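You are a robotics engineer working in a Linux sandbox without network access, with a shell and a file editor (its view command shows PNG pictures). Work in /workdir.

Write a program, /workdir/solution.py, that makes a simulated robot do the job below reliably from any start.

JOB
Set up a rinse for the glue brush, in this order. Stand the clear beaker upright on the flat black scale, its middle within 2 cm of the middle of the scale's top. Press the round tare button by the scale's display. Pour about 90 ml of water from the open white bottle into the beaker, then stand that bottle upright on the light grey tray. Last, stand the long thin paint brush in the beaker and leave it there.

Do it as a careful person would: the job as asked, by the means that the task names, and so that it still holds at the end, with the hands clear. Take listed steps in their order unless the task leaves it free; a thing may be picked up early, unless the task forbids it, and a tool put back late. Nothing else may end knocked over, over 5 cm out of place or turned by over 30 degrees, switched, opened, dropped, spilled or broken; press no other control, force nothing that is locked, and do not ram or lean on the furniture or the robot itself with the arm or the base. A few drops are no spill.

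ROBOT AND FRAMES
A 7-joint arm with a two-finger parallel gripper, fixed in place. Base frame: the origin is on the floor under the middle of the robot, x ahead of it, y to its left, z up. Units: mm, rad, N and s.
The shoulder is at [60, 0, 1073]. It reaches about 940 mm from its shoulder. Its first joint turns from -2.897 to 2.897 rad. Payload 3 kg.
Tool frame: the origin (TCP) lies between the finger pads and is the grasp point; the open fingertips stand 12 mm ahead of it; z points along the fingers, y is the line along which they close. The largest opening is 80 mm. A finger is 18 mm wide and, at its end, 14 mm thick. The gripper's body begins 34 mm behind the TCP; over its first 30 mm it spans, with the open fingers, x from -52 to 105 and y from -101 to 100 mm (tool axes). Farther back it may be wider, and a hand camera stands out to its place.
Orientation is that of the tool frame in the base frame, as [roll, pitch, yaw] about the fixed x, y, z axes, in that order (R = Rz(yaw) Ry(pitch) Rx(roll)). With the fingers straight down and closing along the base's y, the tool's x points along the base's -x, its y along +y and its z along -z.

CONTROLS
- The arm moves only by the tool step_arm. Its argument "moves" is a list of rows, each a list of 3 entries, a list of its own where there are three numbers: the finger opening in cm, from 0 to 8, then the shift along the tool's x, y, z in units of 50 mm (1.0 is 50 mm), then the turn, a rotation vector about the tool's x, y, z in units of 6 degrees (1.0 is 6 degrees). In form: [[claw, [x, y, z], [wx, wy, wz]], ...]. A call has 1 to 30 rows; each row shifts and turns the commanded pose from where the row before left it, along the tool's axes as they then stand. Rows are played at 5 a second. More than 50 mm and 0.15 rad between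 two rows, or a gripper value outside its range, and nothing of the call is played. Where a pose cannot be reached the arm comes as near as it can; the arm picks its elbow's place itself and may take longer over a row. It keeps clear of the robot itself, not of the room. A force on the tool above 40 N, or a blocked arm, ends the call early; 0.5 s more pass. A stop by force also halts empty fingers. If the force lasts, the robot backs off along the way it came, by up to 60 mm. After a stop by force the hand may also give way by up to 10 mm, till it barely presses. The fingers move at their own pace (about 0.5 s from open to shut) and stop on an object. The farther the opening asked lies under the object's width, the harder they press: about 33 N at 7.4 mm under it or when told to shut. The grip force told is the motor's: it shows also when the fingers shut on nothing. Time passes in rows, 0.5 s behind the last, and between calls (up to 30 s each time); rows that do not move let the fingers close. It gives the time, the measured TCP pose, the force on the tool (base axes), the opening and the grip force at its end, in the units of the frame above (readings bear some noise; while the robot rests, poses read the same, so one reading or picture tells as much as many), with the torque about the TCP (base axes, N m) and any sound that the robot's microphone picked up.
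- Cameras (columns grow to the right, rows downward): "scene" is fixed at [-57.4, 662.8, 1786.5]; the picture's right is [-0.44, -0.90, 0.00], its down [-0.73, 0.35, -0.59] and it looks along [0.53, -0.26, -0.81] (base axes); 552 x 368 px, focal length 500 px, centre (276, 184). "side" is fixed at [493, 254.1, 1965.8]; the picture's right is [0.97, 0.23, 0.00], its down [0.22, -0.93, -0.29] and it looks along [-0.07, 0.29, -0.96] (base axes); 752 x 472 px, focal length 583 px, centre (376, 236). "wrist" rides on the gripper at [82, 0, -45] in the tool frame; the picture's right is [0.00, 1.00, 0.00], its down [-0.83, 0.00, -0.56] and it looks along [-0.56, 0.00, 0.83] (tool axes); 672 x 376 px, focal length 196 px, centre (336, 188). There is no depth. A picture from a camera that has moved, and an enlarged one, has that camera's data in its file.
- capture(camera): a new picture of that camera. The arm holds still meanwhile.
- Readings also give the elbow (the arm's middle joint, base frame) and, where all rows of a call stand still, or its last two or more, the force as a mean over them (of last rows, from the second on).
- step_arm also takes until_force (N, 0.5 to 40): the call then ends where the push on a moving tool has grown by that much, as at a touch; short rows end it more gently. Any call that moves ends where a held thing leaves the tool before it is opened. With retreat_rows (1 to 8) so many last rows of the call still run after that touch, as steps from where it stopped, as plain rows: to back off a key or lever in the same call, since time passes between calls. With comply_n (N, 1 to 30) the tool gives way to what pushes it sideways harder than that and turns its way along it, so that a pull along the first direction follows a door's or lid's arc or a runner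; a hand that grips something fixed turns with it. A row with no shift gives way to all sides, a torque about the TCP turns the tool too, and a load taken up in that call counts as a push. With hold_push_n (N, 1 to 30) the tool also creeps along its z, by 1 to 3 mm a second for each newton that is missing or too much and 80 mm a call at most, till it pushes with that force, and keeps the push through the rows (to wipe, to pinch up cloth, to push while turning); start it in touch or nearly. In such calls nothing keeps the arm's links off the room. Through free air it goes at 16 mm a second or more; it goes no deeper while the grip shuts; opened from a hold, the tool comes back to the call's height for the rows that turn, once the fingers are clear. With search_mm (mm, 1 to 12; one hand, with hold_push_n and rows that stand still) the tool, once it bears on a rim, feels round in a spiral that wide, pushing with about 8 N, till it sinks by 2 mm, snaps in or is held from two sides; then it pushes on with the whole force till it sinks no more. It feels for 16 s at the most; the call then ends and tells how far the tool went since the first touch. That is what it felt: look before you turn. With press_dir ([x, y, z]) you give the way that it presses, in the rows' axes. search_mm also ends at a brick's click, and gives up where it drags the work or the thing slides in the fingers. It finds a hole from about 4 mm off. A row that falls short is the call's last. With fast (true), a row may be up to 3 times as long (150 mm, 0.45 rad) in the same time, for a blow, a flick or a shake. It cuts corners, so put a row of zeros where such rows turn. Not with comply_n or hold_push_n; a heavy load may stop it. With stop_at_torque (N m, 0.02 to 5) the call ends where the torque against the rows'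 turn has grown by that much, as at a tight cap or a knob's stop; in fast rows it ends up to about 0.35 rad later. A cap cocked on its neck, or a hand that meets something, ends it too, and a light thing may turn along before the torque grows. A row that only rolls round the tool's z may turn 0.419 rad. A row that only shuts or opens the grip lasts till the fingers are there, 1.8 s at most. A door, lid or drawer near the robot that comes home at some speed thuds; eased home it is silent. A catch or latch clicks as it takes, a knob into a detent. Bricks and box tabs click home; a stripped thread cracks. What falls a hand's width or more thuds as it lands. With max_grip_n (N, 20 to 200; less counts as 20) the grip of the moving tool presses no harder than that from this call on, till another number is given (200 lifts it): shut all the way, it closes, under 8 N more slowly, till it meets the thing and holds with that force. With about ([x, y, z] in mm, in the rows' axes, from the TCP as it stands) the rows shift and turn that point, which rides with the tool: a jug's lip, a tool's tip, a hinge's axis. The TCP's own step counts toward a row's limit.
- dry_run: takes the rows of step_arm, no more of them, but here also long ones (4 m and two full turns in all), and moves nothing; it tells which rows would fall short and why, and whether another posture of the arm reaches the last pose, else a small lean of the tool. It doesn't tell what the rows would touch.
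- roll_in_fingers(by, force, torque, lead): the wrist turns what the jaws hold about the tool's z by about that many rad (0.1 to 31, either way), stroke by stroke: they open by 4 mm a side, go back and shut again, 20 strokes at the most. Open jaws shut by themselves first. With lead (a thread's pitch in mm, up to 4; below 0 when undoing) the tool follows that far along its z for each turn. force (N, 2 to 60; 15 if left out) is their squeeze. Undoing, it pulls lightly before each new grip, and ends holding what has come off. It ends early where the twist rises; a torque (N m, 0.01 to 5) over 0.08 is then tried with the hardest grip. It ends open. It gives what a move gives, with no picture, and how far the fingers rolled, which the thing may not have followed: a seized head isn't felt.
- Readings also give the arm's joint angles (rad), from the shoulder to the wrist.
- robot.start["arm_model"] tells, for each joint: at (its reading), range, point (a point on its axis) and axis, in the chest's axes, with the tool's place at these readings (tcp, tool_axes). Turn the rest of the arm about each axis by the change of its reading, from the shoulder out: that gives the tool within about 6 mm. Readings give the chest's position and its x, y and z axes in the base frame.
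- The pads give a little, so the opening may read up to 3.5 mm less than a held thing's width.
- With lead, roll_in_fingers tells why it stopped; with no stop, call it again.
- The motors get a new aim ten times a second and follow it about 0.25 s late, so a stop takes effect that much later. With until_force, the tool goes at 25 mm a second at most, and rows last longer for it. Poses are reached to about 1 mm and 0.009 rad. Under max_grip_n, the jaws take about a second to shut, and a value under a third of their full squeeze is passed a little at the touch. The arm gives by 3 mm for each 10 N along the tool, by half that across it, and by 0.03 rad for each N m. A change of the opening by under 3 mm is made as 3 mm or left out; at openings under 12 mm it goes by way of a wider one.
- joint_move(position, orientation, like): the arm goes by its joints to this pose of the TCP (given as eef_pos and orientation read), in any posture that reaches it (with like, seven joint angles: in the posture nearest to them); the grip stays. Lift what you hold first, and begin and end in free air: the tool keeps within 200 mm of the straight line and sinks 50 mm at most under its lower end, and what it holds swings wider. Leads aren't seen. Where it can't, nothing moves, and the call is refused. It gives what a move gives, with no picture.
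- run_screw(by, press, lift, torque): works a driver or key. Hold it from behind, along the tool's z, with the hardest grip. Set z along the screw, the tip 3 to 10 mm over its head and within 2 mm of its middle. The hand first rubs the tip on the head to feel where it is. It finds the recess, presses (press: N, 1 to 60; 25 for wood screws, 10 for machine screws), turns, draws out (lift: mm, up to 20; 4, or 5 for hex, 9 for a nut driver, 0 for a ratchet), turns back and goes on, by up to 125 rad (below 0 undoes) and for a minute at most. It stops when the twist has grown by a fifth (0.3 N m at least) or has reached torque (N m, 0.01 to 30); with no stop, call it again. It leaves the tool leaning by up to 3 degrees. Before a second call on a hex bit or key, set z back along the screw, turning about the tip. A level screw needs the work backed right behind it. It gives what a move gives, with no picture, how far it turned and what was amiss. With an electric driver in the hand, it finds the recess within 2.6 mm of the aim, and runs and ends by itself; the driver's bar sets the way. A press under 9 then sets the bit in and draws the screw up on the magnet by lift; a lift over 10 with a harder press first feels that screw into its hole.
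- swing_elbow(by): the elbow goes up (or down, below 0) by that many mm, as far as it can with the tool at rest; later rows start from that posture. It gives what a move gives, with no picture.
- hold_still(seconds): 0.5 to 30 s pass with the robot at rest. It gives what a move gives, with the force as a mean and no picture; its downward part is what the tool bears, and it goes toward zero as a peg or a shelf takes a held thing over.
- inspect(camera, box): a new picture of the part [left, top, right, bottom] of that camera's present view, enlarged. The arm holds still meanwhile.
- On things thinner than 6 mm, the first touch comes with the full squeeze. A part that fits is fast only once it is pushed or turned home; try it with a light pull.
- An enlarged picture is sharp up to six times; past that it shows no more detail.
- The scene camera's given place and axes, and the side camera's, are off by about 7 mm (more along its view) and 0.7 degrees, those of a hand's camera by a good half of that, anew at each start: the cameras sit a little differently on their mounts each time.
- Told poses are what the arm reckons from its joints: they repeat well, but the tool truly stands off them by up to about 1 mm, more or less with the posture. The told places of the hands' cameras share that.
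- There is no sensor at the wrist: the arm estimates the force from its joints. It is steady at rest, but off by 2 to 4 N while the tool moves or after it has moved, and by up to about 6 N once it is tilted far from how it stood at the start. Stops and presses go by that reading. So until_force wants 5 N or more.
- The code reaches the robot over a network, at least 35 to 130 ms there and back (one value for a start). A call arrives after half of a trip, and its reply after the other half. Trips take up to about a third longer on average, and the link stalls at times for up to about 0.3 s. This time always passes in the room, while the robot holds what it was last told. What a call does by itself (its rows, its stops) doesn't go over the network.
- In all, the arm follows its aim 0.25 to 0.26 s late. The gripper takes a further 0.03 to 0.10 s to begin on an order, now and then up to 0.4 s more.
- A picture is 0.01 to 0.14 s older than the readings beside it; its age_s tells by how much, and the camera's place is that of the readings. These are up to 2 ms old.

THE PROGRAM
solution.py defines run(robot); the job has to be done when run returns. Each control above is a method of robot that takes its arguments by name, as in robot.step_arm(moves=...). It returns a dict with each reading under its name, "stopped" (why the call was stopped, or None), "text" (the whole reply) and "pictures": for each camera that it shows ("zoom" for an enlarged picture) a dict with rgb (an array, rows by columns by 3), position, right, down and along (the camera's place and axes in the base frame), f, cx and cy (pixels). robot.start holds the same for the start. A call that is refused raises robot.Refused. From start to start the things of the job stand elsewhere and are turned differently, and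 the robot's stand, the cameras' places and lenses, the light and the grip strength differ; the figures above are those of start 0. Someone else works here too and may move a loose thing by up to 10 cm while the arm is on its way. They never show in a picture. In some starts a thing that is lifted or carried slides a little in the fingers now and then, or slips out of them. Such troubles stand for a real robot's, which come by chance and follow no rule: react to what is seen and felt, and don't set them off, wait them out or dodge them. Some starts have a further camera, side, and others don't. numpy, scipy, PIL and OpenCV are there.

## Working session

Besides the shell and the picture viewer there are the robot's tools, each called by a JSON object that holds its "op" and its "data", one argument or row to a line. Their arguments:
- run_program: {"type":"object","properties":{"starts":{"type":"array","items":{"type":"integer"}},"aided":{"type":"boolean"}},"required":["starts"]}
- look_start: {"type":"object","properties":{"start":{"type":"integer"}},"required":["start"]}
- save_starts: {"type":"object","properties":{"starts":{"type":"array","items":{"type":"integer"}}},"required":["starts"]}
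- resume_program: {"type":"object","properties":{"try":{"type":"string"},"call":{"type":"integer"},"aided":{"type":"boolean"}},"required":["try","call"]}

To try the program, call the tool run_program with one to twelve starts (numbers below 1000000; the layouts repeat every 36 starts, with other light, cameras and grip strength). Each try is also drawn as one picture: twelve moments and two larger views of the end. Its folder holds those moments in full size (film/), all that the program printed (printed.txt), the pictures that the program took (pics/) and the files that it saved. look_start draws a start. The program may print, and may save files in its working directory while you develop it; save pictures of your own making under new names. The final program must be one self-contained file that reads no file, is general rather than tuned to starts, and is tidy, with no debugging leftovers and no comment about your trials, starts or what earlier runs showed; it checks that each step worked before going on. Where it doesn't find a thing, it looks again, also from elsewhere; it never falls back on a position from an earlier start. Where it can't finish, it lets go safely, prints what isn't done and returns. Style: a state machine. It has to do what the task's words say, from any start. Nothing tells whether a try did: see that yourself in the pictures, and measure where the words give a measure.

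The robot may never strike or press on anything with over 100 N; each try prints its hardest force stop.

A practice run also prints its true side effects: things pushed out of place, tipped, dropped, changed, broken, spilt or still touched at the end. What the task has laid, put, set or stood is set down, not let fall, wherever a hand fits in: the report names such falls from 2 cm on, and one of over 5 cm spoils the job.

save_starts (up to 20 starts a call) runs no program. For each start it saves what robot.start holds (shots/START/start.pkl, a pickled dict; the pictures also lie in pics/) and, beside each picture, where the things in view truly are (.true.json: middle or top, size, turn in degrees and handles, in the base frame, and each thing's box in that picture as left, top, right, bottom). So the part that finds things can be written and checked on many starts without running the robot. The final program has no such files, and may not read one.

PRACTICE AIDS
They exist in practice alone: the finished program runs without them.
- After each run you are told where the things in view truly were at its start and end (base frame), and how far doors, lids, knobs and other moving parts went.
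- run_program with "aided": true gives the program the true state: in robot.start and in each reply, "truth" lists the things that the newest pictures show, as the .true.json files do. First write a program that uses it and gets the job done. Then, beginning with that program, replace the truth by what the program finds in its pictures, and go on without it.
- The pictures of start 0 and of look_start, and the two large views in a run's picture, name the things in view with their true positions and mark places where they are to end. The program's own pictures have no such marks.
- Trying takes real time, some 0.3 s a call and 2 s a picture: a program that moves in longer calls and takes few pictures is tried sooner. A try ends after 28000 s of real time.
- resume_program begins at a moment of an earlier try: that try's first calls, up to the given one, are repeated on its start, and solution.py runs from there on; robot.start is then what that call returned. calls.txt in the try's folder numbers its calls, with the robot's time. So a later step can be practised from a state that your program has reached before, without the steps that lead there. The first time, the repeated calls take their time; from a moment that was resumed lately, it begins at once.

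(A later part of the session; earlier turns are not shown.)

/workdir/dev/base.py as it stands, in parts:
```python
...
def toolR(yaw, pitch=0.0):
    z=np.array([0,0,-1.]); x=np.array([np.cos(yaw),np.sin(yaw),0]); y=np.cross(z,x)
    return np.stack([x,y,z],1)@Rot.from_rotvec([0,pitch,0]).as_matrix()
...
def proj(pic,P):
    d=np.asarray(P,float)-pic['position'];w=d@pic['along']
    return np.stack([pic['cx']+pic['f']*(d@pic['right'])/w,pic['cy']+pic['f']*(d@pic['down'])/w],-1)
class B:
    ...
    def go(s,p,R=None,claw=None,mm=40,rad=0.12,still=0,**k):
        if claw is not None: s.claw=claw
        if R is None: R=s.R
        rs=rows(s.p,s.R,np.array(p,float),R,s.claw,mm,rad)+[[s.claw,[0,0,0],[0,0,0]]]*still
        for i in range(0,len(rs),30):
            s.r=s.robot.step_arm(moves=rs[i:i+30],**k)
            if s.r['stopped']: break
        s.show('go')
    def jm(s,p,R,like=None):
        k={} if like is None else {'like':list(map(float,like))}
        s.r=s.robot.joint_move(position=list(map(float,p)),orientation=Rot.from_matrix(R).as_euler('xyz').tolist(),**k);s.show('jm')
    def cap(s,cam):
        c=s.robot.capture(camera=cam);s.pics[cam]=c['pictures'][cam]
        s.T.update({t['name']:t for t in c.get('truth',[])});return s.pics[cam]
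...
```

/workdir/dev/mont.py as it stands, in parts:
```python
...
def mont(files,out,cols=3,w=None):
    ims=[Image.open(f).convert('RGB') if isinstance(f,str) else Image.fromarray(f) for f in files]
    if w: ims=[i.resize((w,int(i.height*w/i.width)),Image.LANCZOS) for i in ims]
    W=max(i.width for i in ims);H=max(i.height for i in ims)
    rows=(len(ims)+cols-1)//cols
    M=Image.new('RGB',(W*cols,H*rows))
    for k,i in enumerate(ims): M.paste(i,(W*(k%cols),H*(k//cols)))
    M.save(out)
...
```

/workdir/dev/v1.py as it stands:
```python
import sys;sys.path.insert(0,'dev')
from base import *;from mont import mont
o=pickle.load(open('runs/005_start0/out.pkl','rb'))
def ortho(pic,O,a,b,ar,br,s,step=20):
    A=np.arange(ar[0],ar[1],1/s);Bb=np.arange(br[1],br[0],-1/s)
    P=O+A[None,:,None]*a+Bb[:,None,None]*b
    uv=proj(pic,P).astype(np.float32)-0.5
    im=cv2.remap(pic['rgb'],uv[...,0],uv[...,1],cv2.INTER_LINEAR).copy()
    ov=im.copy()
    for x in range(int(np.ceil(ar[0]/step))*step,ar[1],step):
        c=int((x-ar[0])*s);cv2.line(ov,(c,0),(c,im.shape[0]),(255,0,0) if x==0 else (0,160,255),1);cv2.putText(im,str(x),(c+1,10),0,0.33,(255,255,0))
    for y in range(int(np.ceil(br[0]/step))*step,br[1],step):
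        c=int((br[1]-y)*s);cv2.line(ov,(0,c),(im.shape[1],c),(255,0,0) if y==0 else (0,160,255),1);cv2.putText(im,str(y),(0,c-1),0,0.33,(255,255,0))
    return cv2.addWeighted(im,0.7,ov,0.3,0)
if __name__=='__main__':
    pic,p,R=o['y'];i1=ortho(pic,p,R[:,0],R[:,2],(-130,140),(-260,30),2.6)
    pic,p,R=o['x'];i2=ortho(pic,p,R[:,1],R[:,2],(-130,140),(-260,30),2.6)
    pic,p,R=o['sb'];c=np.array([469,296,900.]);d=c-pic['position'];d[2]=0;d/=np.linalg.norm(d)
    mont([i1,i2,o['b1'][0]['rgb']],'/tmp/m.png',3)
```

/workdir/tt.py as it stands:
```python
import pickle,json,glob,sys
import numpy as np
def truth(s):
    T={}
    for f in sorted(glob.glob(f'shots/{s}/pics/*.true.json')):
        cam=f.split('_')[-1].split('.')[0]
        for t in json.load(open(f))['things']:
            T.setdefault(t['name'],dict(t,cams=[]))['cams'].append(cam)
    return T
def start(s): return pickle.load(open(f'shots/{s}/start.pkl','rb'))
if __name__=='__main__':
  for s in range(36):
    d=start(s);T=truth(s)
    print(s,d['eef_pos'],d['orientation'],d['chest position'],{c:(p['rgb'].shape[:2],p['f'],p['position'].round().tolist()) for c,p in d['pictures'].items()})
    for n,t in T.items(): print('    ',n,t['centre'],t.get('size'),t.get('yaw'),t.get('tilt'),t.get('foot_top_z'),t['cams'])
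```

View /tmp/m.png

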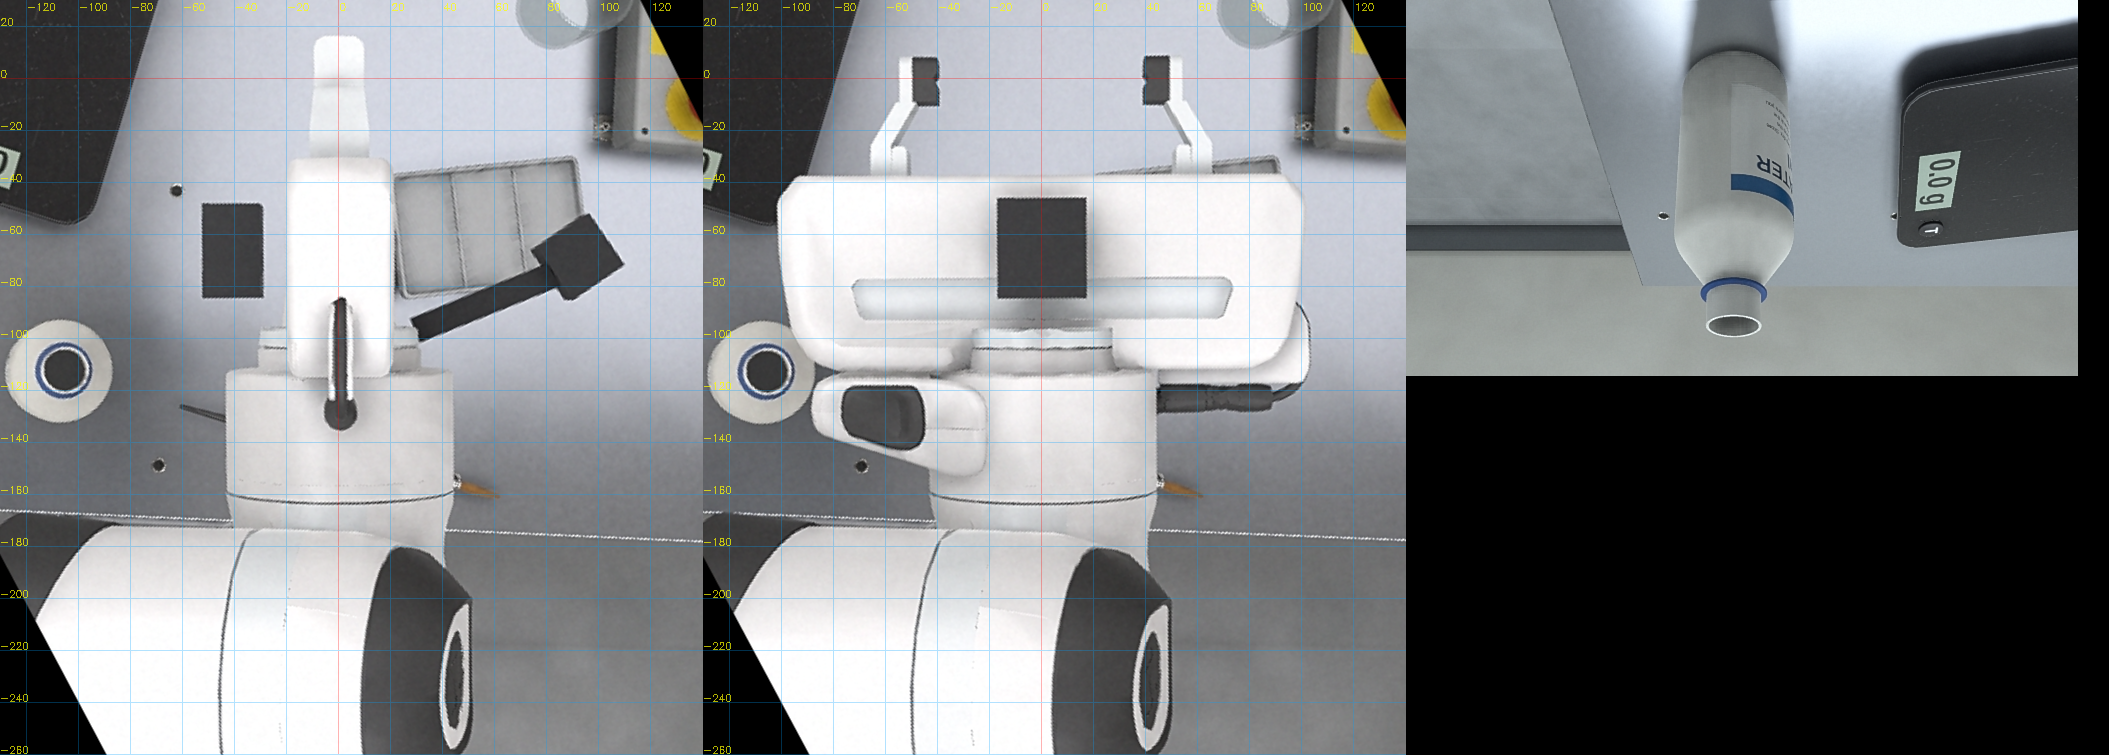

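```bash
cd /workdir; cat > dev/v2.py <<'E'
import sys;sys.path.insert(0,'dev');sys.path.insert(0,'.')
from v1 import *
from tt import *
pic,p,R=o['b1'];c=np.array([469,296,900.]);d=c-pic['position'];d[2]=0;d/=np.linalg.norm(d)
i1=ortho(pic,c,np.cross(d,[0,0,1]),np.array([0,0,1.]),(-50,50),(-20,170),4,10)
S=start(0)['pictures']['side']
u=np.array([1,-1,0])/2**.5;v=np.array([1,1,0])/2**.5
i2=ortho(S,np.array([320,738,945.]),u,v,(-400,700),(-350,450),1.0,50)
mont([i1],'/tmp/m1.png',1)
from PIL import Image
M=Image.new('RGB',(1500,800));M.paste(Image.fromarray(i1),(0,0));M.paste(Image.fromarray(i2),(400,0));M.save('/tmp/m.png')
print(pic['position'],c)
E
python3 dev/v2.py
```

```text
[ 302.2  461.2 1150.5] [469. 296. 900.]
```

View /tmp/m.png

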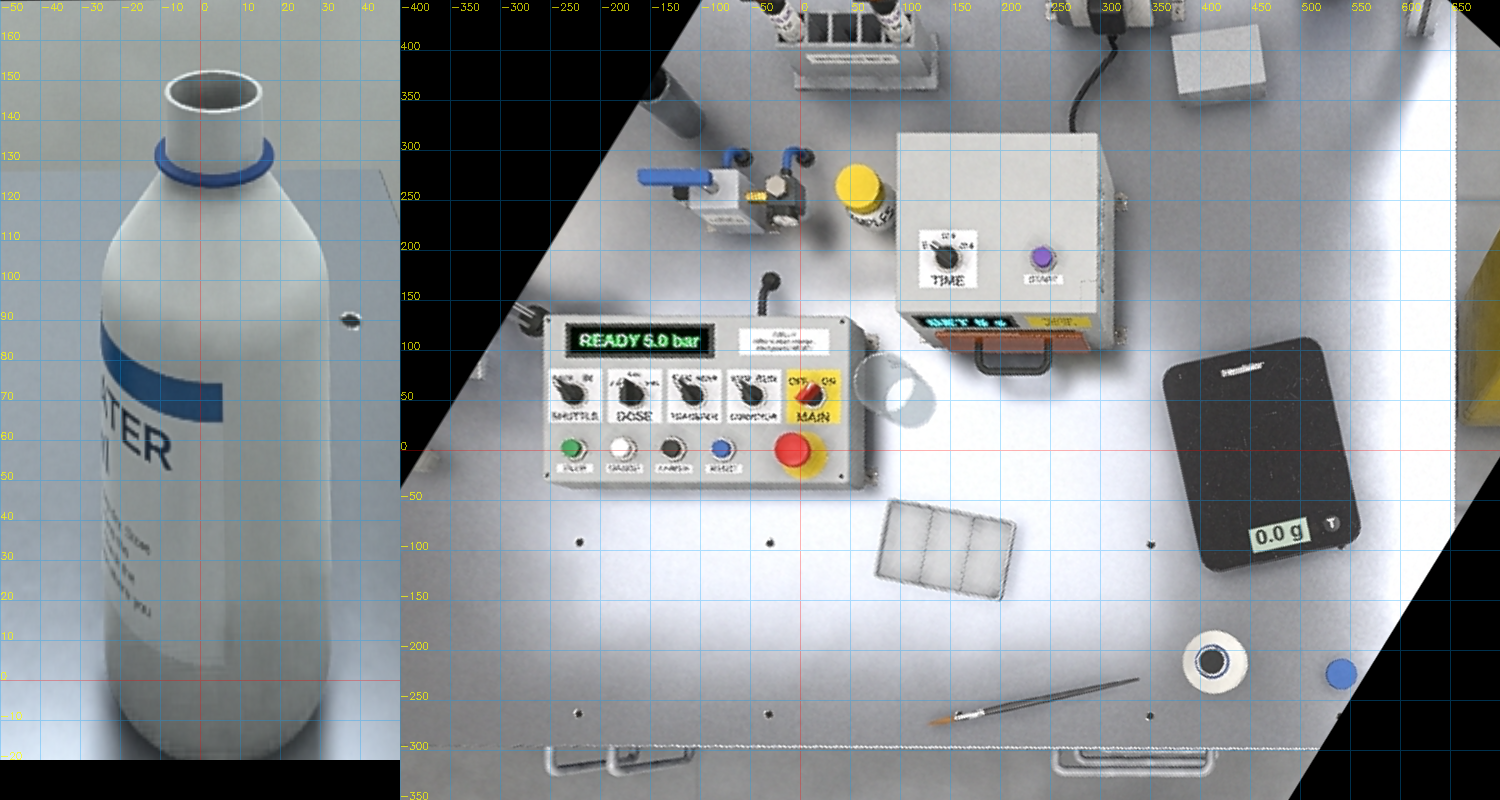

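```bash
cd /workdir; cat > dev/arm.py <<'E'
import numpy as np
from scipy.spatial.transform import Rotation as Rot
def skew(a): return np.array([[0,-a[2],a[1]],[a[2],0,-a[0]],[-a[1],a[0],0.]])
class Arm:
    def __init__(s,st):
        m=st['arm_model'];c=np.array(st['chest position']);A=np.array(st['chest axes']).T
        s.at=np.array(m['at']);s.lo,s.hi=np.array(m['range']).T
        s.pt=c+np.array(m['point'])@A.T;s.ax=np.array(m['axis'])@A.T;s.ax/=np.linalg.norm(s.ax,axis=1)[:,None]
        s.tcp=c+A@np.array(m['tcp']);s.R0=A@np.array(m['tool_axes']).T
        s.K=[skew(a) for a in s.ax]
    def fk(s,q):
        q=np.atleast_2d(q);n=len(q);R=np.tile(np.eye(3),(n,1,1));t=np.zeros((n,3));P=[];Ax=[]
        for i in range(7):
            P.append(R@s.pt[i]+t);Ax.append(R@s.ax[i]);d=(q[:,i]-s.at[i])[:,None,None]
            R=R@(np.eye(3)+np.sin(d)*s.K[i]+(1-np.cos(d))*(s.K[i]@s.K[i]));t=P[-1]-R@s.pt[i]
        return R@s.tcp+t,R@s.R0,np.stack(P,1),np.stack(Ax,1)
    def step(s,q,p,R,L=300.,lam=1e-2,W=np.ones(7)):
        p0,R0,P,Ax=s.fk(q)
        e=np.concatenate([(p-p0)/L,Rot.from_matrix(R@R0.transpose(0,2,1)).as_rotvec()],1)
        J=np.concatenate([np.cross(Ax,p0[:,None]-P)/L,Ax],2).transpose(0,2,1)
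        JW=J*W
        dq=(JW.transpose(0,2,1)@np.linalg.solve(JW@J.transpose(0,2,1)+lam**2*np.eye(6),e[...,None]))[...,0]
        return np.clip(q+dq,s.lo,s.hi)
E
cat > dev/t1.py <<'E'
import sys;sys.path.insert(0,'dev');sys.path.insert(0,'.')
from arm import *;from base import *;from tt import *
np.set_printoptions(precision=3,suppress=True,linewidth=150)
st=start(0);a=Arm(st)
def track(q,p1,R1,n=20):
    q=np.array([q]);p0,R0,_,_=a.fk(q);p0=p0[0];R0=R0[0];rv=Rot.from_matrix(R0.T@R1).as_rotvec()
    for k in range(1,n+1):
        for _ in range(2): q=a.step(q,p0+(p1-p0)*k/n,R0@Rot.from_rotvec(rv*k/n).as_matrix())
    return q[0]
seq=[([0.105,-0.583,0.087,2.241,0.049,1.484,0.175],[0.389,-0.091,0.426,1.833,0.037,1.388,0.024]),([0.389,-0.091,0.426,1.833,0.037,1.388,0.024],[0.606,0.48,0.52,1.218,-0.101,1.915,0.318]),
([0.876,-0.066,-0.037,1.688,0.0,1.518,0.054],[0.771,-0.168,-0.133,1.785,-0.017,1.52,-0.145]),([0.771,-0.168,-0.133,1.785,-0.017,1.52,-0.145],[0.707,-0.112,0.372,2.005,-0.473,1.428,1.969])]
for q0,q1 in seq:
    p,R,_,_=a.fk(np.array(q1));print(p,track(q0,p[0],R[0]),np.array(q1))
print(a.fk(np.array([0.955, -0.243, -0.176, 1.957, -2.796, 0.216, -1.74]))[0])
E
python3 dev/t1.py
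```

```text
[[ 420.637  398.466 1200.517]] [ 0.39  -0.091  0.425  1.833  0.037  1.388  0.024] [ 0.389 -0.091  0.426  1.833  0.037  1.388  0.024]
[[ 377.354  500.498 1150.574]] [ 0.608  0.479  0.517  1.218 -0.1    1.915  0.317] [ 0.606  0.48   0.52   1.218 -0.101  1.915  0.318]
[[ 469.687  295.568 1255.589]] [ 0.788 -0.168 -0.148  1.785 -0.02   1.52  -0.143] [ 0.771 -0.168 -0.133  1.785 -0.017  1.52  -0.145]
[[ 368.487  394.731 1153.315]] [ 0.732 -0.111  0.348  2.005 -0.476  1.429  1.971] [ 0.707 -0.112  0.372  2.005 -0.473  1.428  1.969]
[[ 490.386  432.247 1354.176]]
```

```bash
cd /workdir; cat > dev/e2.py <<'E'
def run(robot):
    b=B(robot)
    def raw(rs,tag):
        b.r=robot.step_arm(moves=rs);print(tag,b.r['t'],b.r['eef_pos'],b.r['orientation'],b.r['contact_force'],b.r['gripper_width'])
    Z=[8,[0,0,0],[0,0,0]]
    b.go([620,330,1100],toolR(np.radians(210)))
    for i in range(3): raw([Z],'zero')
    for i in range(10): raw([[8,[0,0,0],[0,0.25/6,0]]],'rot.25')
    for i in range(5): raw([[8,[0,0,0],[0,-0.25/6,0]]],'rot-.25')
    for i in range(5): raw([[8,[0.01,0,0],[0,0,0]]],'x.5')
    raw([[8,[0,0,-0.8],[0,0,0]]]*2,'up80')
    raw([[8,[0,0,0.8],[0,0,0]]]*2,'down80')
    raw([[8,[0,0,-0.8],[0,0,0]]]*2,'up80')
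    raw([[8,[0,0,0.8],[0,0,0]]]*2+[Z],'down80+0')
    raw([[8,[0,0,-0.8],[0,0,0]]]*2+[Z],'up80+0')
    raw([[8,[0,0,0.2],[0,0,0]]]*8,'down80 slow')
    for i in range(3):
        b.go([500,400,1150],toolR(np.radians(180),0.3))
    print(Rot.from_matrix(toolR(np.radians(180),0.3)).as_euler('xyz'))
    b.jm([500,300,1200],toolR(np.radians(180)))
    raw([Z],'zero')
    raw([[0,[0,0,0],[0,0,0]]],'shut');print(b.r['text'])
E
cat dev/base.py dev/e2.py > solution.py
```

```text
(no output)
```

{"op": "run_program", "data": {
  "starts": [0]
}}

```text
start 0: the program ran to its end; ended at 37 s after 36 calls; force stops 0; side effects: none; picture: runs/006_start0/film.png
truly, at the start (base frame, mm): beaker middle [431.0, 718.0, 938.0], turned 135.0 degrees; bench scale middle [653.0, 418.0, 909.0], turned -32.0 degrees; bench scale tare button middle [653.0, 316.0, 919.0], slid to -0.0 (shut 0.0, open 2.0); rinse water bottle middle [469.0, 296.0, 974.0], turned 128.0 degrees; parts tray middle [349.0, 581.0, 905.0], turned 124.0 degrees; small paint brush middle [303.0, 404.0, 905.0], turned 147.0 degrees; lid middle [552.0, 198.0, 908.0], turned -45.0 degrees
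truly, at the end (base frame, mm): beaker middle [431.0, 718.0, 938.0], turned 135.0 degrees; bench scale middle [653.0, 418.0, 909.0], turned -32.0 degrees; bench scale tare button middle [653.0, 316.0, 919.0], slid to -0.0 (shut 0.0, open 2.0); rinse water bottle middle [469.0, 296.0, 974.0], turned 128.0 degrees; parts tray middle [349.0, 581.0, 905.0], turned 124.0 degrees; small paint brush middle [303.0, 404.0, 905.0], turned 147.0 degrees; lid middle [552.0, 198.0, 908.0], turned -45.0 degrees; purple start button middle [622.0, 679.0, 1015.0], slid to -0.0 (shut 0.0, open 3.0)
truly, parts that move: bench scale tare button slides from 0 (shut) to 2 (open) mm: -0 at the start, -0 to -0 on the way, -0 at the end; purple start button slides from 0 (shut) to 3 (open) mm: -0 at the start, -0 to -0 on the way, -0 at the end; top right drawer slides from 0 (shut) to 360 (open) mm: 0 at the start, 0 to 0 on the way, 0 at the end; curing drawer slides from 0 (shut) to 115 (open) mm: 0 at the start, 0 to 0 on the way, 0 at the end; cure time dial turns from 0 (shut) to 110 (open) degrees: 0 at the start, 0 to 0 on the way, 0 at the end; red emergency stop button slides from 0 (shut) to 6 (open) mm: 0 at the start, 0 to 0 on the way, 0 at the end; main switch turns from 0 (shut) to 90 (open) degrees: 90 at the start, 90 to 90 on the way, 90 at the end
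20.6, 330.0, 1100.4] [3.138, -0.038, -2.62] [-0.2, -2.3, -0.2] 80.0
rot-.25 15.9 [620.4, 330.0, 1100.4] [-3.138, -0.035, -2.619] [-0.3, -2.2, -1.1] 80.0
rot-.25 16.7 [620.4, 330.0, 1100.4] [3.14, -0.026, -2.62] [-0.7, -1.0, -0.8] 80.0
rot-.25 17.5 [620.4, 329.9, 1100.4] [3.14, -0.026, -2.62] [-0.6, -0.9, -0.8] 80.0
x.5 18.4 [620.4, 329.9, 1100.4] [3.14, -0.026, -2.62] [-0.5, -1.0, -0.9] 80.0
x.5 19.2 [619.5, 329.6, 1100.2] [3.14, -0.026, -2.62] [-1.9, 0.6, 0.5] 80.0
x.5 20.1 [619.5, 329.6, 1099.9] [3.14, -0.026, -2.62] [-1.9, 0.4, 0.9] 80.0
x.5 21.0 [618.3, 329.0, 1100.2] [3.14, -0.026, -2.62] [-1.1, -0.2, -0.4] 80.0
x.5 21.9 [618.3, 329.0, 1100.2] [3.14, -0.026, -2.62] [-1.1, -0.4, -0.6] 80.0
up80 22.9 [619.2, 329.3, 1180.0] [3.14, -0.021, -2.62] [2.5, -0.6, 0.3] 80.0
down80 23.9 [618.1, 328.7, 1100.5] [3.14, -0.021, -2.62] [1.4, -1.9, 2.1] 80.0
up80 25.0 [619.7, 329.7, 1179.7] [3.14, -0.021, -2.62] [1.0, -2.8, 0.6] 80.0
down80+0 26.2 [618.2, 328.9, 1100.3] [3.14, -0.021, -2.62] [1.0, -0.9, 2.2] 80.0
up80+0 27.5 [619.7, 329.1, 1180.3] [3.14, -0.021, -2.62] [-0.7, -2.2, 0.4] 80.0
down80 slow 29.7 [618.1, 328.5, 1100.4] [3.14, -0.021, -2.62] [0.0, -1.4, 2.1] 80.0
go t 31.4 [498.9, 400.5, 1149.9] [-3.14, -0.298, -3.138] F [0.5, -0.3, 0.5] M [0.11, 0.47, -0.06] w 80.0 0.0 q [0.41, 0.278, 0.312, 1.487, 0.108, 1.618, 0.71] None []
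go t 32.2 [501.0, 399.7, 1150.1] [-3.14, -0.3, 3.134] F [0.1, -0.7, -0.7] M [0.15, 0.32, -0.13] w 80.0 0.0 q [0.408, 0.281, 0.311, 1.482, 0.112, 1.62, 0.716] None []
go t 33.0 [499.8, 400.2, 1150.1] [-3.14, -0.3, -3.138] F [0.7, -0.8, 0.2] M [0.22, 0.36, -0.05] w 80.0 0.1 q [0.41, 0.279, 0.312, 1.484, 0.11, 1.62, 0.709] None []
[ 3.14159265 -0.3         3.14159265]
jm t 34.5 [499.8, 299.6, 1199.7] [-3.14, -0.002, -3.138] F [1.5, -0.9, 2.0] M [0.15, 0.6, -0.12] w 80.0 0.1 q [0.539, -0.096, 0.056, 1.848, 0.005, 1.391, 0.592] None []
zero 35.3 [499.9, 300.1, 1199.6] [-3.138, -0.002, -3.14] [1.6, -0.7, 2.0] 80.0
shut 36.5 [499.7, 300.0, 1200.2] [-3.138, -0.002, -3.138] [0.2, -0.9, 1.4] 0.0
t: 36.5
eef_pos: [499.7, 300.0, 1200.2]
orientation: [-3.138, -0.002, -3.138]
contact_force: [0.2, -0.9, 1.4]
mean force: [0.67, -0.98, 1.57]
moment: [0.08, 0.36, 0.0]
gripper_width: 0.0
grip_force: 26.2
joint angles: [0.539, -0.094, 0.058, 1.845, 0.003, 1.393, 0.593]
elbow: [102.0, 31.0, 1395.0]
joints allow a turn about the tool's z of: [1.396, -4.189]
chest position: [0.0, -0.1, 1073.0]
chest axes: [[1.0, 0.0, 0.0], [0.0, 1.0, 0.0], [0.0, 0.0, 1.0]]
```

```bash
cd /workdir; head -20 runs/006_start0/printed.txt | cut -c1-150
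```

```text
go t 2.5 [620.5, 330.1, 1100.4] [-3.139, 0.0, -2.623] F [-0.3, -2.4, 0.7] M [0.34, 0.23, 0.02] w 80.0 0.0 q [0.288, 0.311, 0.286, 1.592, -0.093, 1.253
zero 3.3 [620.2, 329.7, 1100.2] [-3.141, 0.002, -2.625] [0.5, -2.3, 0.7] 80.0
zero 4.1 [620.2, 329.6, 1100.2] [-3.141, 0.002, -2.625] [0.4, -2.4, 0.6] 80.0
zero 4.9 [620.2, 329.6, 1100.2] [-3.141, 0.002, -2.625] [0.3, -2.3, 0.7] 80.0
rot.25 5.9 [620.1, 329.7, 1099.9] [-3.136, -0.005, -2.616] [0.1, -2.1, 0.9] 80.0
rot.25 6.7 [620.2, 329.5, 1099.9] [3.138, -0.007, -2.62] [0.6, -2.1, 0.8] 80.0
rot.25 7.5 [620.4, 329.6, 1100.1] [-3.14, -0.014, -2.62] [-0.4, -1.7, 1.0] 80.0
rot.25 8.4 [620.4, 329.6, 1099.9] [-3.142, -0.014, -2.62] [-0.4, -1.7, 1.1] 80.0
rot.25 9.2 [620.4, 329.6, 1100.0] [-3.142, -0.014, -2.62] [-0.5, -1.7, 1.0] 80.0
rot.25 10.1 [620.4, 329.7, 1100.0] [3.14, -0.026, -2.62] [0.4, -2.1, 1.0] 80.0
rot.25 10.9 [620.5, 329.6, 1100.0] [3.14, -0.026, -2.62] [0.5, -2.3, 0.8] 80.0
rot.25 11.7 [620.6, 329.7, 1099.9] [-3.138, -0.033, -2.62] [0.8, -2.3, 0.6] 80.0
rot.25 12.6 [620.7, 329.7, 1099.9] [3.138, -0.039, -2.62] [0.8, -2.8, 0.9] 80.0
rot.25 13.4 [620.4, 329.9, 1099.9] [-3.14, -0.047, -2.62] [0.2, -1.7, 0.4] 80.0
rot-.25 14.2 [620.7, 330.2, 1100.7] [3.138, -0.038, -2.62] [-0.2, -2.2, -0.2] 80.0
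rot-.25 15.1 [620.6, 330.0, 1100.4] [3.138, -0.038, -2.62] [-0.2, -2.3, -0.2] 80.0
rot-.25 15.9 [620.4, 330.0, 1100.4] [-3.138, -0.035, -2.619] [-0.3, -2.2, -1.1] 80.0
rot-.25 16.7 [620.4, 330.0, 1100.4] [3.14, -0.026, -2.62] [-0.7, -1.0, -0.8] 80.0
rot-.25 17.5 [620.4, 329.9, 1100.4] [3.14, -0.026, -2.62] [-0.6, -0.9, -0.8] 80.0
x.5 18.4 [620.4, 329.9, 1100.4] [3.14, -0.026, -2.62] [-0.5, -1.0, -0.9] 80.0
```

```bash
cd /workdir; cat > dev/v3.py <<'E'
import sys,json;sys.path.insert(0,'dev');sys.path.insert(0,'.')
from v1 import *
from PIL import Image
def load(f):
    d=json.load(open(f+'.json'));d={k:(np.array(v) if isinstance(v,list) else v) for k,v in d.items()};d['rgb']=np.array(Image.open(f+'.png').convert('RGB'));return d
def fr(yaw):
    a=np.radians(yaw);return np.array([np.cos(a),np.sin(a),0]),np.array([-np.sin(a),np.cos(a),0])
if __name__=='__main__':
    D='runs/004_start0/pics/'
    i1=ortho(load(D+'008_zoom'),np.array([653,418,918.]),*fr(-32),(-100,100),(-125,125),3.2,10)
    i2=ortho(load(D+'010_zoom'),np.array([349,581,911.]),*fr(124),(-80,80),(-55,55),4,10)
    i3=ortho(load(D+'015_zoom'),np.array([303,404,905.]),*fr(147),(-125,125),(-25,25),4,10)
    M=Image.new('RGB',(1650,800));M.paste(Image.fromarray(i1),(0,0));M.paste(Image.fromarray(i2),(650,0));M.paste(Image.fromarray(i3),(650,450));M.save('/tmp/m.png')
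E
python3 dev/v3.py
```

```text
(no output)
```

View /tmp/m.png

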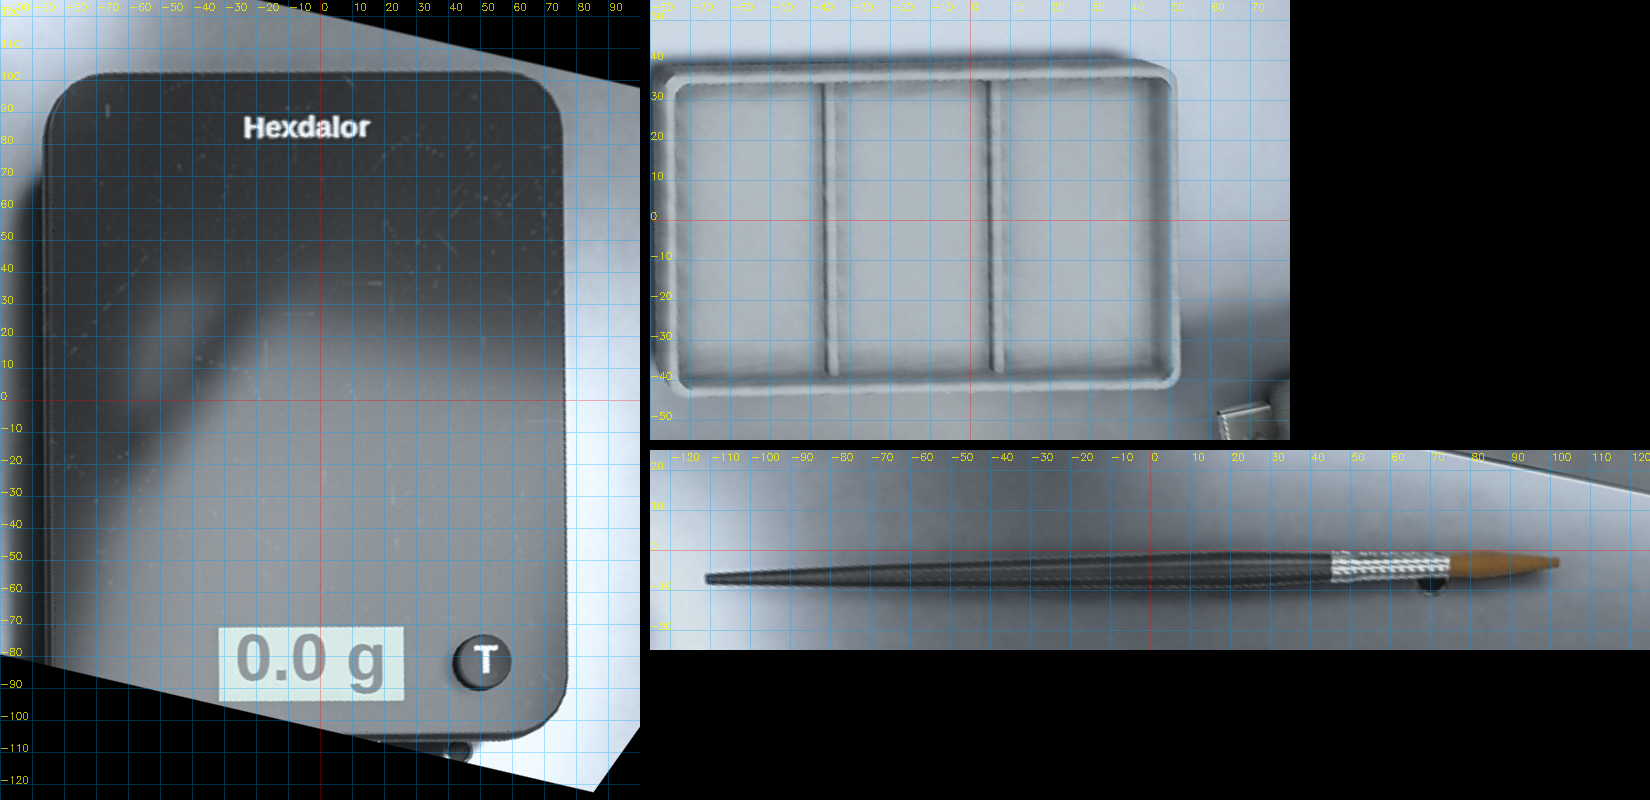

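```bash
cd /workdir; cat > dev/t2.py <<'E'
import sys;sys.path.insert(0,'dev');sys.path.insert(0,'.')
from base import *;from tt import *
np.set_printoptions(precision=1,suppress=True,linewidth=150)
for cam in ['wrist','side','scene']:
  print(cam)
  for s in [0,1,2,5,7,8,9,11,12]:
    d=start(s);pic=d['pictures'][cam];out=[]
    for t in json.load(open(f'shots/{s}/pics/000_{cam}.true.json'))['things']:
        if 'button' in t['name'] or t['name']=='lid':
            b=t['box'];c=np.array([b[0]+b[2],b[1]+b[3]])/2;u=proj(pic,t['centre'])
            out.append(f"{u-[pic['cx'],pic['cy']]}:{c-u}")
    print(s,*out)
E
python3 dev/t2.py; cat runs/004_start0/pics/008_zoom.json; echo;  cat runs/004_start0/pics/006_wrist.json
```

```text
wrist
0 [98.6 25.3]:[-4.6 -2.3] [ 54.3 -14. ]:[-3.3 -0.5]
{"position": [362.2, 341.3, 1245.6], "right": [-0.7052, 0.709, -0.0024], "down": [0.5836, 0.5824, 0.5659], "along": [0.4026, 0.3977, -0.8244], "f": 921.4, "cx": 665.0, "cy": 136.3, "age_s": 0.038}
{"position": [362.3, 341.2, 1245.5], "right": [-0.7052, 0.709, -0.0021], "down": [0.5837, 0.5822, 0.566], "along": [0.4025, 0.3979, -0.8244], "f": 196.0, "cx": 336.0, "cy": 188.0, "age_s": 0.04}Traceback (most recent call last):
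  File "/workdir/dev/t2.py", line 10, in <module>
    b=t['box'];c=np.array([b[0]+b[2],b[1]+b[3]])/2;u=proj(pic,t['centre'])
      ~^^^^^^^
KeyError: 'box'
```

```bash
cd /workdir; sed -i "s/if 'button' in t\['name'\] or t\['name'\]=='lid':/if ('tare' in t['name'] or t['name']=='lid' or 'emerg' in t['name'] or 'tray' in t['name']) and 'box' in t:/" dev/t2.py; python3 dev/t2.py
```

```text
wrist
0 [98.6 25.3]:[-4.6 -2.3] [ 321.1 -128.3]:[-28.6   4.8] [ 54.3 -14. ]:[-3.3 -0.5]
1 [ 211.4 -103.9]:[-0.9 -1.1] [ 11.8 -12.1]:[-2.8 -1.4]
2 [73.1 10.7]:[1.4 0.3] [ 326.2 -184.6]:[-23.2  26.6] [ -2.8 -11.6]:[ 1.3 -0.4]
5 [19.6 -2.4]:[-1.6 -2.1] [83.5  0.6]:[-1.  -0.1]
7 [  52.1 -110.2]:[-0.1 -3.3] [196.3 -91.1]:[-7.3  2.1]
8 [ 51.7 -63.4]:[ 6.3 -7.1] [158.4 -84.1]:[ 9.6 -5.4]
9 [98.2  7.4]:[-0.7 -1.4] [ 276.2 -159.5]:[-2.7 11.5] [ 34.5 -42.2]:[ 0.  -0.3]
11 [ 77.4 -20.4]:[-2.9  0.4] [  43.2 -103.8]:[-2.7  1.3]
12 [ 16.2 -34.9]:[-0.7 -4.6] [102.7 -28. ]:[-1.2 -2.5]
side
0 [ 98.4 165.4]:[-3.4  1.6] [-33.8 -12.3]:[-1.2  1.8] [ 26.2 221.5]:[-3.7  1. ]
1 [-53.  121.2]:[-0.5 -0.7] [79.8 28.2]:[-0.8  0.3] [-74.3  55.8]:[ 0.3 -0.3]
2 [ -3.6 105.3]:[-1.4  0.7] [ 67.5 -83. ]:[-1.5  0.5] [-91.1 109.1]:[-1.4  0.9]
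5 [87.4 -3.5]:[-2.4 -1.5] [-76.1 -27.2]:[-2.4 -2.3] [-131.6  -66.5]:[-2.4 -3. ]
7 [-210.7  -13.8]:[-3.8 -1.2] [76.  86.2]:[-3.5 -0.7] [ 73.7 227.5]:[-3.7 -1.5]
8 [-51.9  24.7]:[-0.1  0.3] [-99.8  57.4]:[-0.2 -0.9]
9 [102.1 153.6]:[-0.1 -2.6] [ -6.  -39.1]:[-1.  -0.9] [-10.  203.7]:[ 0.5 -1.7]
11 [144.7 181. ]:[-1.2  1. ] [-67.9 -65.8]:[-1.1  1.8]
12 [-80.8 -91.1]:[3.3 3.1] [ 44.  102.1]:[2.5 3.4] [  7.1 218.8]:[1.9 3.7]
scene
0 [  0.6 -53.9]:[-2.1 -2.6] [-54.9 103.7]:[-2.1 -2.2] [ 65.9 -38. ]:[-2.4 -2.5]
1 [-7.5 64.6]:[-3.   1.4]
2 [-122.2  112.6]:[6.7 8.4] [ 38.1 -43.4]:[5.9 4.9]
5 [ 75.6 139.9]:[-4.6 -2.9] [ 4.5 10.6]:[-5.   0.4] [ 10.  -45.1]:[-6.   1.1]
7 [-119.3  -50.9]:[-3.7  2.4] [42.6 81.4]:[-3.1  6.6] [-18.9 162.2]:[-5.1  4.8]
8 [-43.9  81.9]:[0.9 2.6] [ 55.4 -18.1]:[1.6 4.1] [ 99.5 -40.2]:[3.  3.7]
9 [14.5 92.8]:[3.  2.7] [-30.4 -14.4]:[1.4 3.4]
11 [-34.1  45.6]:[ 0.6 -2.6] [ 19.2 -40.4]:[ 1.3 -2.1]
12 [-5.1 96.6]:[-0.9 -2.1] [ 34.1 -13.2]:[-0.6 -0.3] [ 90.1 -40. ]:[ 0.4 -0.5]
```

```bash
cd /workdir; python3 - <<'E'
import sys;sys.path.insert(0,'dev')
from tt import *
np.set_printoptions(precision=0,suppress=True,linewidth=150)
N=['beaker','bench scale','rinse water bottle','parts tray','small paint brush']
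for s in range(0,36):
    d=start(s);T=truth(s);p=d['pictures']['scene']
    W=p['position']+p['along']*(900-p['position'][2])/p['along'][2]
    C=np.array([T[n]['centre'][:2] for n in N])
    print(s,W[:2],C.mean(0),round(np.degrees(np.arctan2(W[1],W[0]-60))),round(np.hypot(W[1],W[0]-60)),np.degrees(np.arctan2(C[:,1],C[:,0]-60)),end=' | ' if s%2==0 else '\n')
E
```

```text
0 [526. 379.] [441. 483.] 39 601 [63. 35. 36. 64. 59.] | 1 [402. 253.] [399. 394.] 36 425 [37. 29. 24. 63. 90.]
2 [445. 287.] [392. 435.] 37 480 [50. 34. 33. 74. 72.] | 3 [369. 436.] [346. 516.] 55 535 [59. 35. 56. 71. 92.]
4 [405. 247.] [395. 425.] 36 424 [41. 24. 34. 76. 89.] | 5 [293. 606.] [369. 495.] 69 649 [49. 34. 62. 66. 84.]
6 [414. 639.] [378. 451.] 61 731 [52. 29. 41. 80. 75.] | 7 [394. 272.] [345. 421.] 39 431 [63. 29. 43. 69. 82.]
8 [410. 314.] [375. 453.] 42 470 [43. 25. 68. 61. 91.] | 9 [450. 170.] [429. 427.] 24 426 [44. 31. 26. 62. 85.]
10 [416. 236.] [412. 385.] 33 427 [40. 21. 41. 59. 84.] | 11 [320. 269.] [366. 384.] 46 374 [45. 24. 26. 77. 96.]
12 [418. 359.] [460. 435.] 45 507 [53. 29. 41. 55. 64.] | 13 [415. 350.] [427. 508.] 45 499 [48. 21. 56. 67. 84.]
14 [377. 387.] [391. 485.] 51 500 [63. 30. 38. 65. 87.] | 15 [355. 577.] [392. 348.] 63 648 [36. 30. 20. 64. 81.]
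16 [380. 269.] [379. 456.] 40 419 [51. 31. 50. 80. 67.] | 17 [419. 355.] [442. 473.] 45 504 [47. 32. 28. 63. 83.]
18 [242. 493.] [362. 404.] 70 526 [57. 26. 26. 66. 88.] | 19 [381. 585.] [390. 384.] 61 667 [51. 28. 32. 74. 63.]
20 [471. 650.] [487. 383.] 58 769 [42. 28. 24. 54. 69.] | 21 [218. 541.] [306. 423.] 74 563 [40. 44. 59. 75. 82.]
22 [489. 666.] [406. 453.] 57 792 [45. 31. 31. 65. 86.] | 23 [398. 270.] [441. 445.] 39 432 [57. 20. 36. 75. 59.]
24 [277. 410.] [318. 507.] 62 464 [49. 33. 61. 75. 94.] | 25 [ 396. -108.] [489.  66.] -18 353 [-24. -19.  21.  41.  33.]
26 [401. 347.] [438. 463.] 46 487 [47. 29. 36. 78. 60.] | 27 [373. 433.] [409. 455.] 54 535 [51. 33. 45. 63. 78.]
28 [162. 518.] [339. 461.] 79 528 [65. 38. 28. 73. 87.] | 29 [461. 218.] [398. 374.] 29 457 [45. 29. 30. 73. 63.]
30 [397. 344.] [422. 435.] 46 482 [45. 28. 29. 83. 78.] | 31 [429. 268.] [378. 429.] 36 456 [60. 33. 38. 62. 78.]
32 [521. 200.] [480. 401.] 23 502 [48. 23. 16. 73. 58.] | 33 [368. 412.] [413. 480.] 53 515 [57. 35. 37. 70. 67.]
34 [392. 371.] [423. 444.] 48 498 [41. 24. 64. 59. 77.] | 35 [318. 230.] [366. 431.] 42 346 [58. 22. 48. 82. 71.]
```

```bash
cd /workdir; cat > dev/e3.py <<'E'
def run(robot):
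    b=B(robot);p=b.pics['scene']
    W=p['position']+p['along']*(900-p['position'][2])/p['along'][2]
    a0=np.arctan2(W[1],W[0]-60)
    print(list(b.pics))
    out={'start':robot.start,'views':[]}
    for da,rho,z,dh,tilt in [(-32,470,1230,0,22),(0,520,1200,-70,30),(0,400,1250,0,-10),(0,520,1200,70,30),(32,470,1230,0,22)]:
        a=a0+np.radians(da)
        P=np.array([60+rho*np.cos(a),rho*np.sin(a),z])
        b.go(P,toolR(a+np.pi+np.radians(dh),np.radians(tilt)))
        pic=b.cap('wrist')
        zs=[robot.inspect(camera='wrist',box=box)['pictures']['zoom'] for box in ([168,60,504,248],)]
        out['views'].append((pic,zs,b.p,b.R))
    out['T']=b.T
    pickle.dump(out,open('out.pkl','wb'))
E
cat dev/base.py dev/e3.py > solution.py
```

```text
(no output)
```

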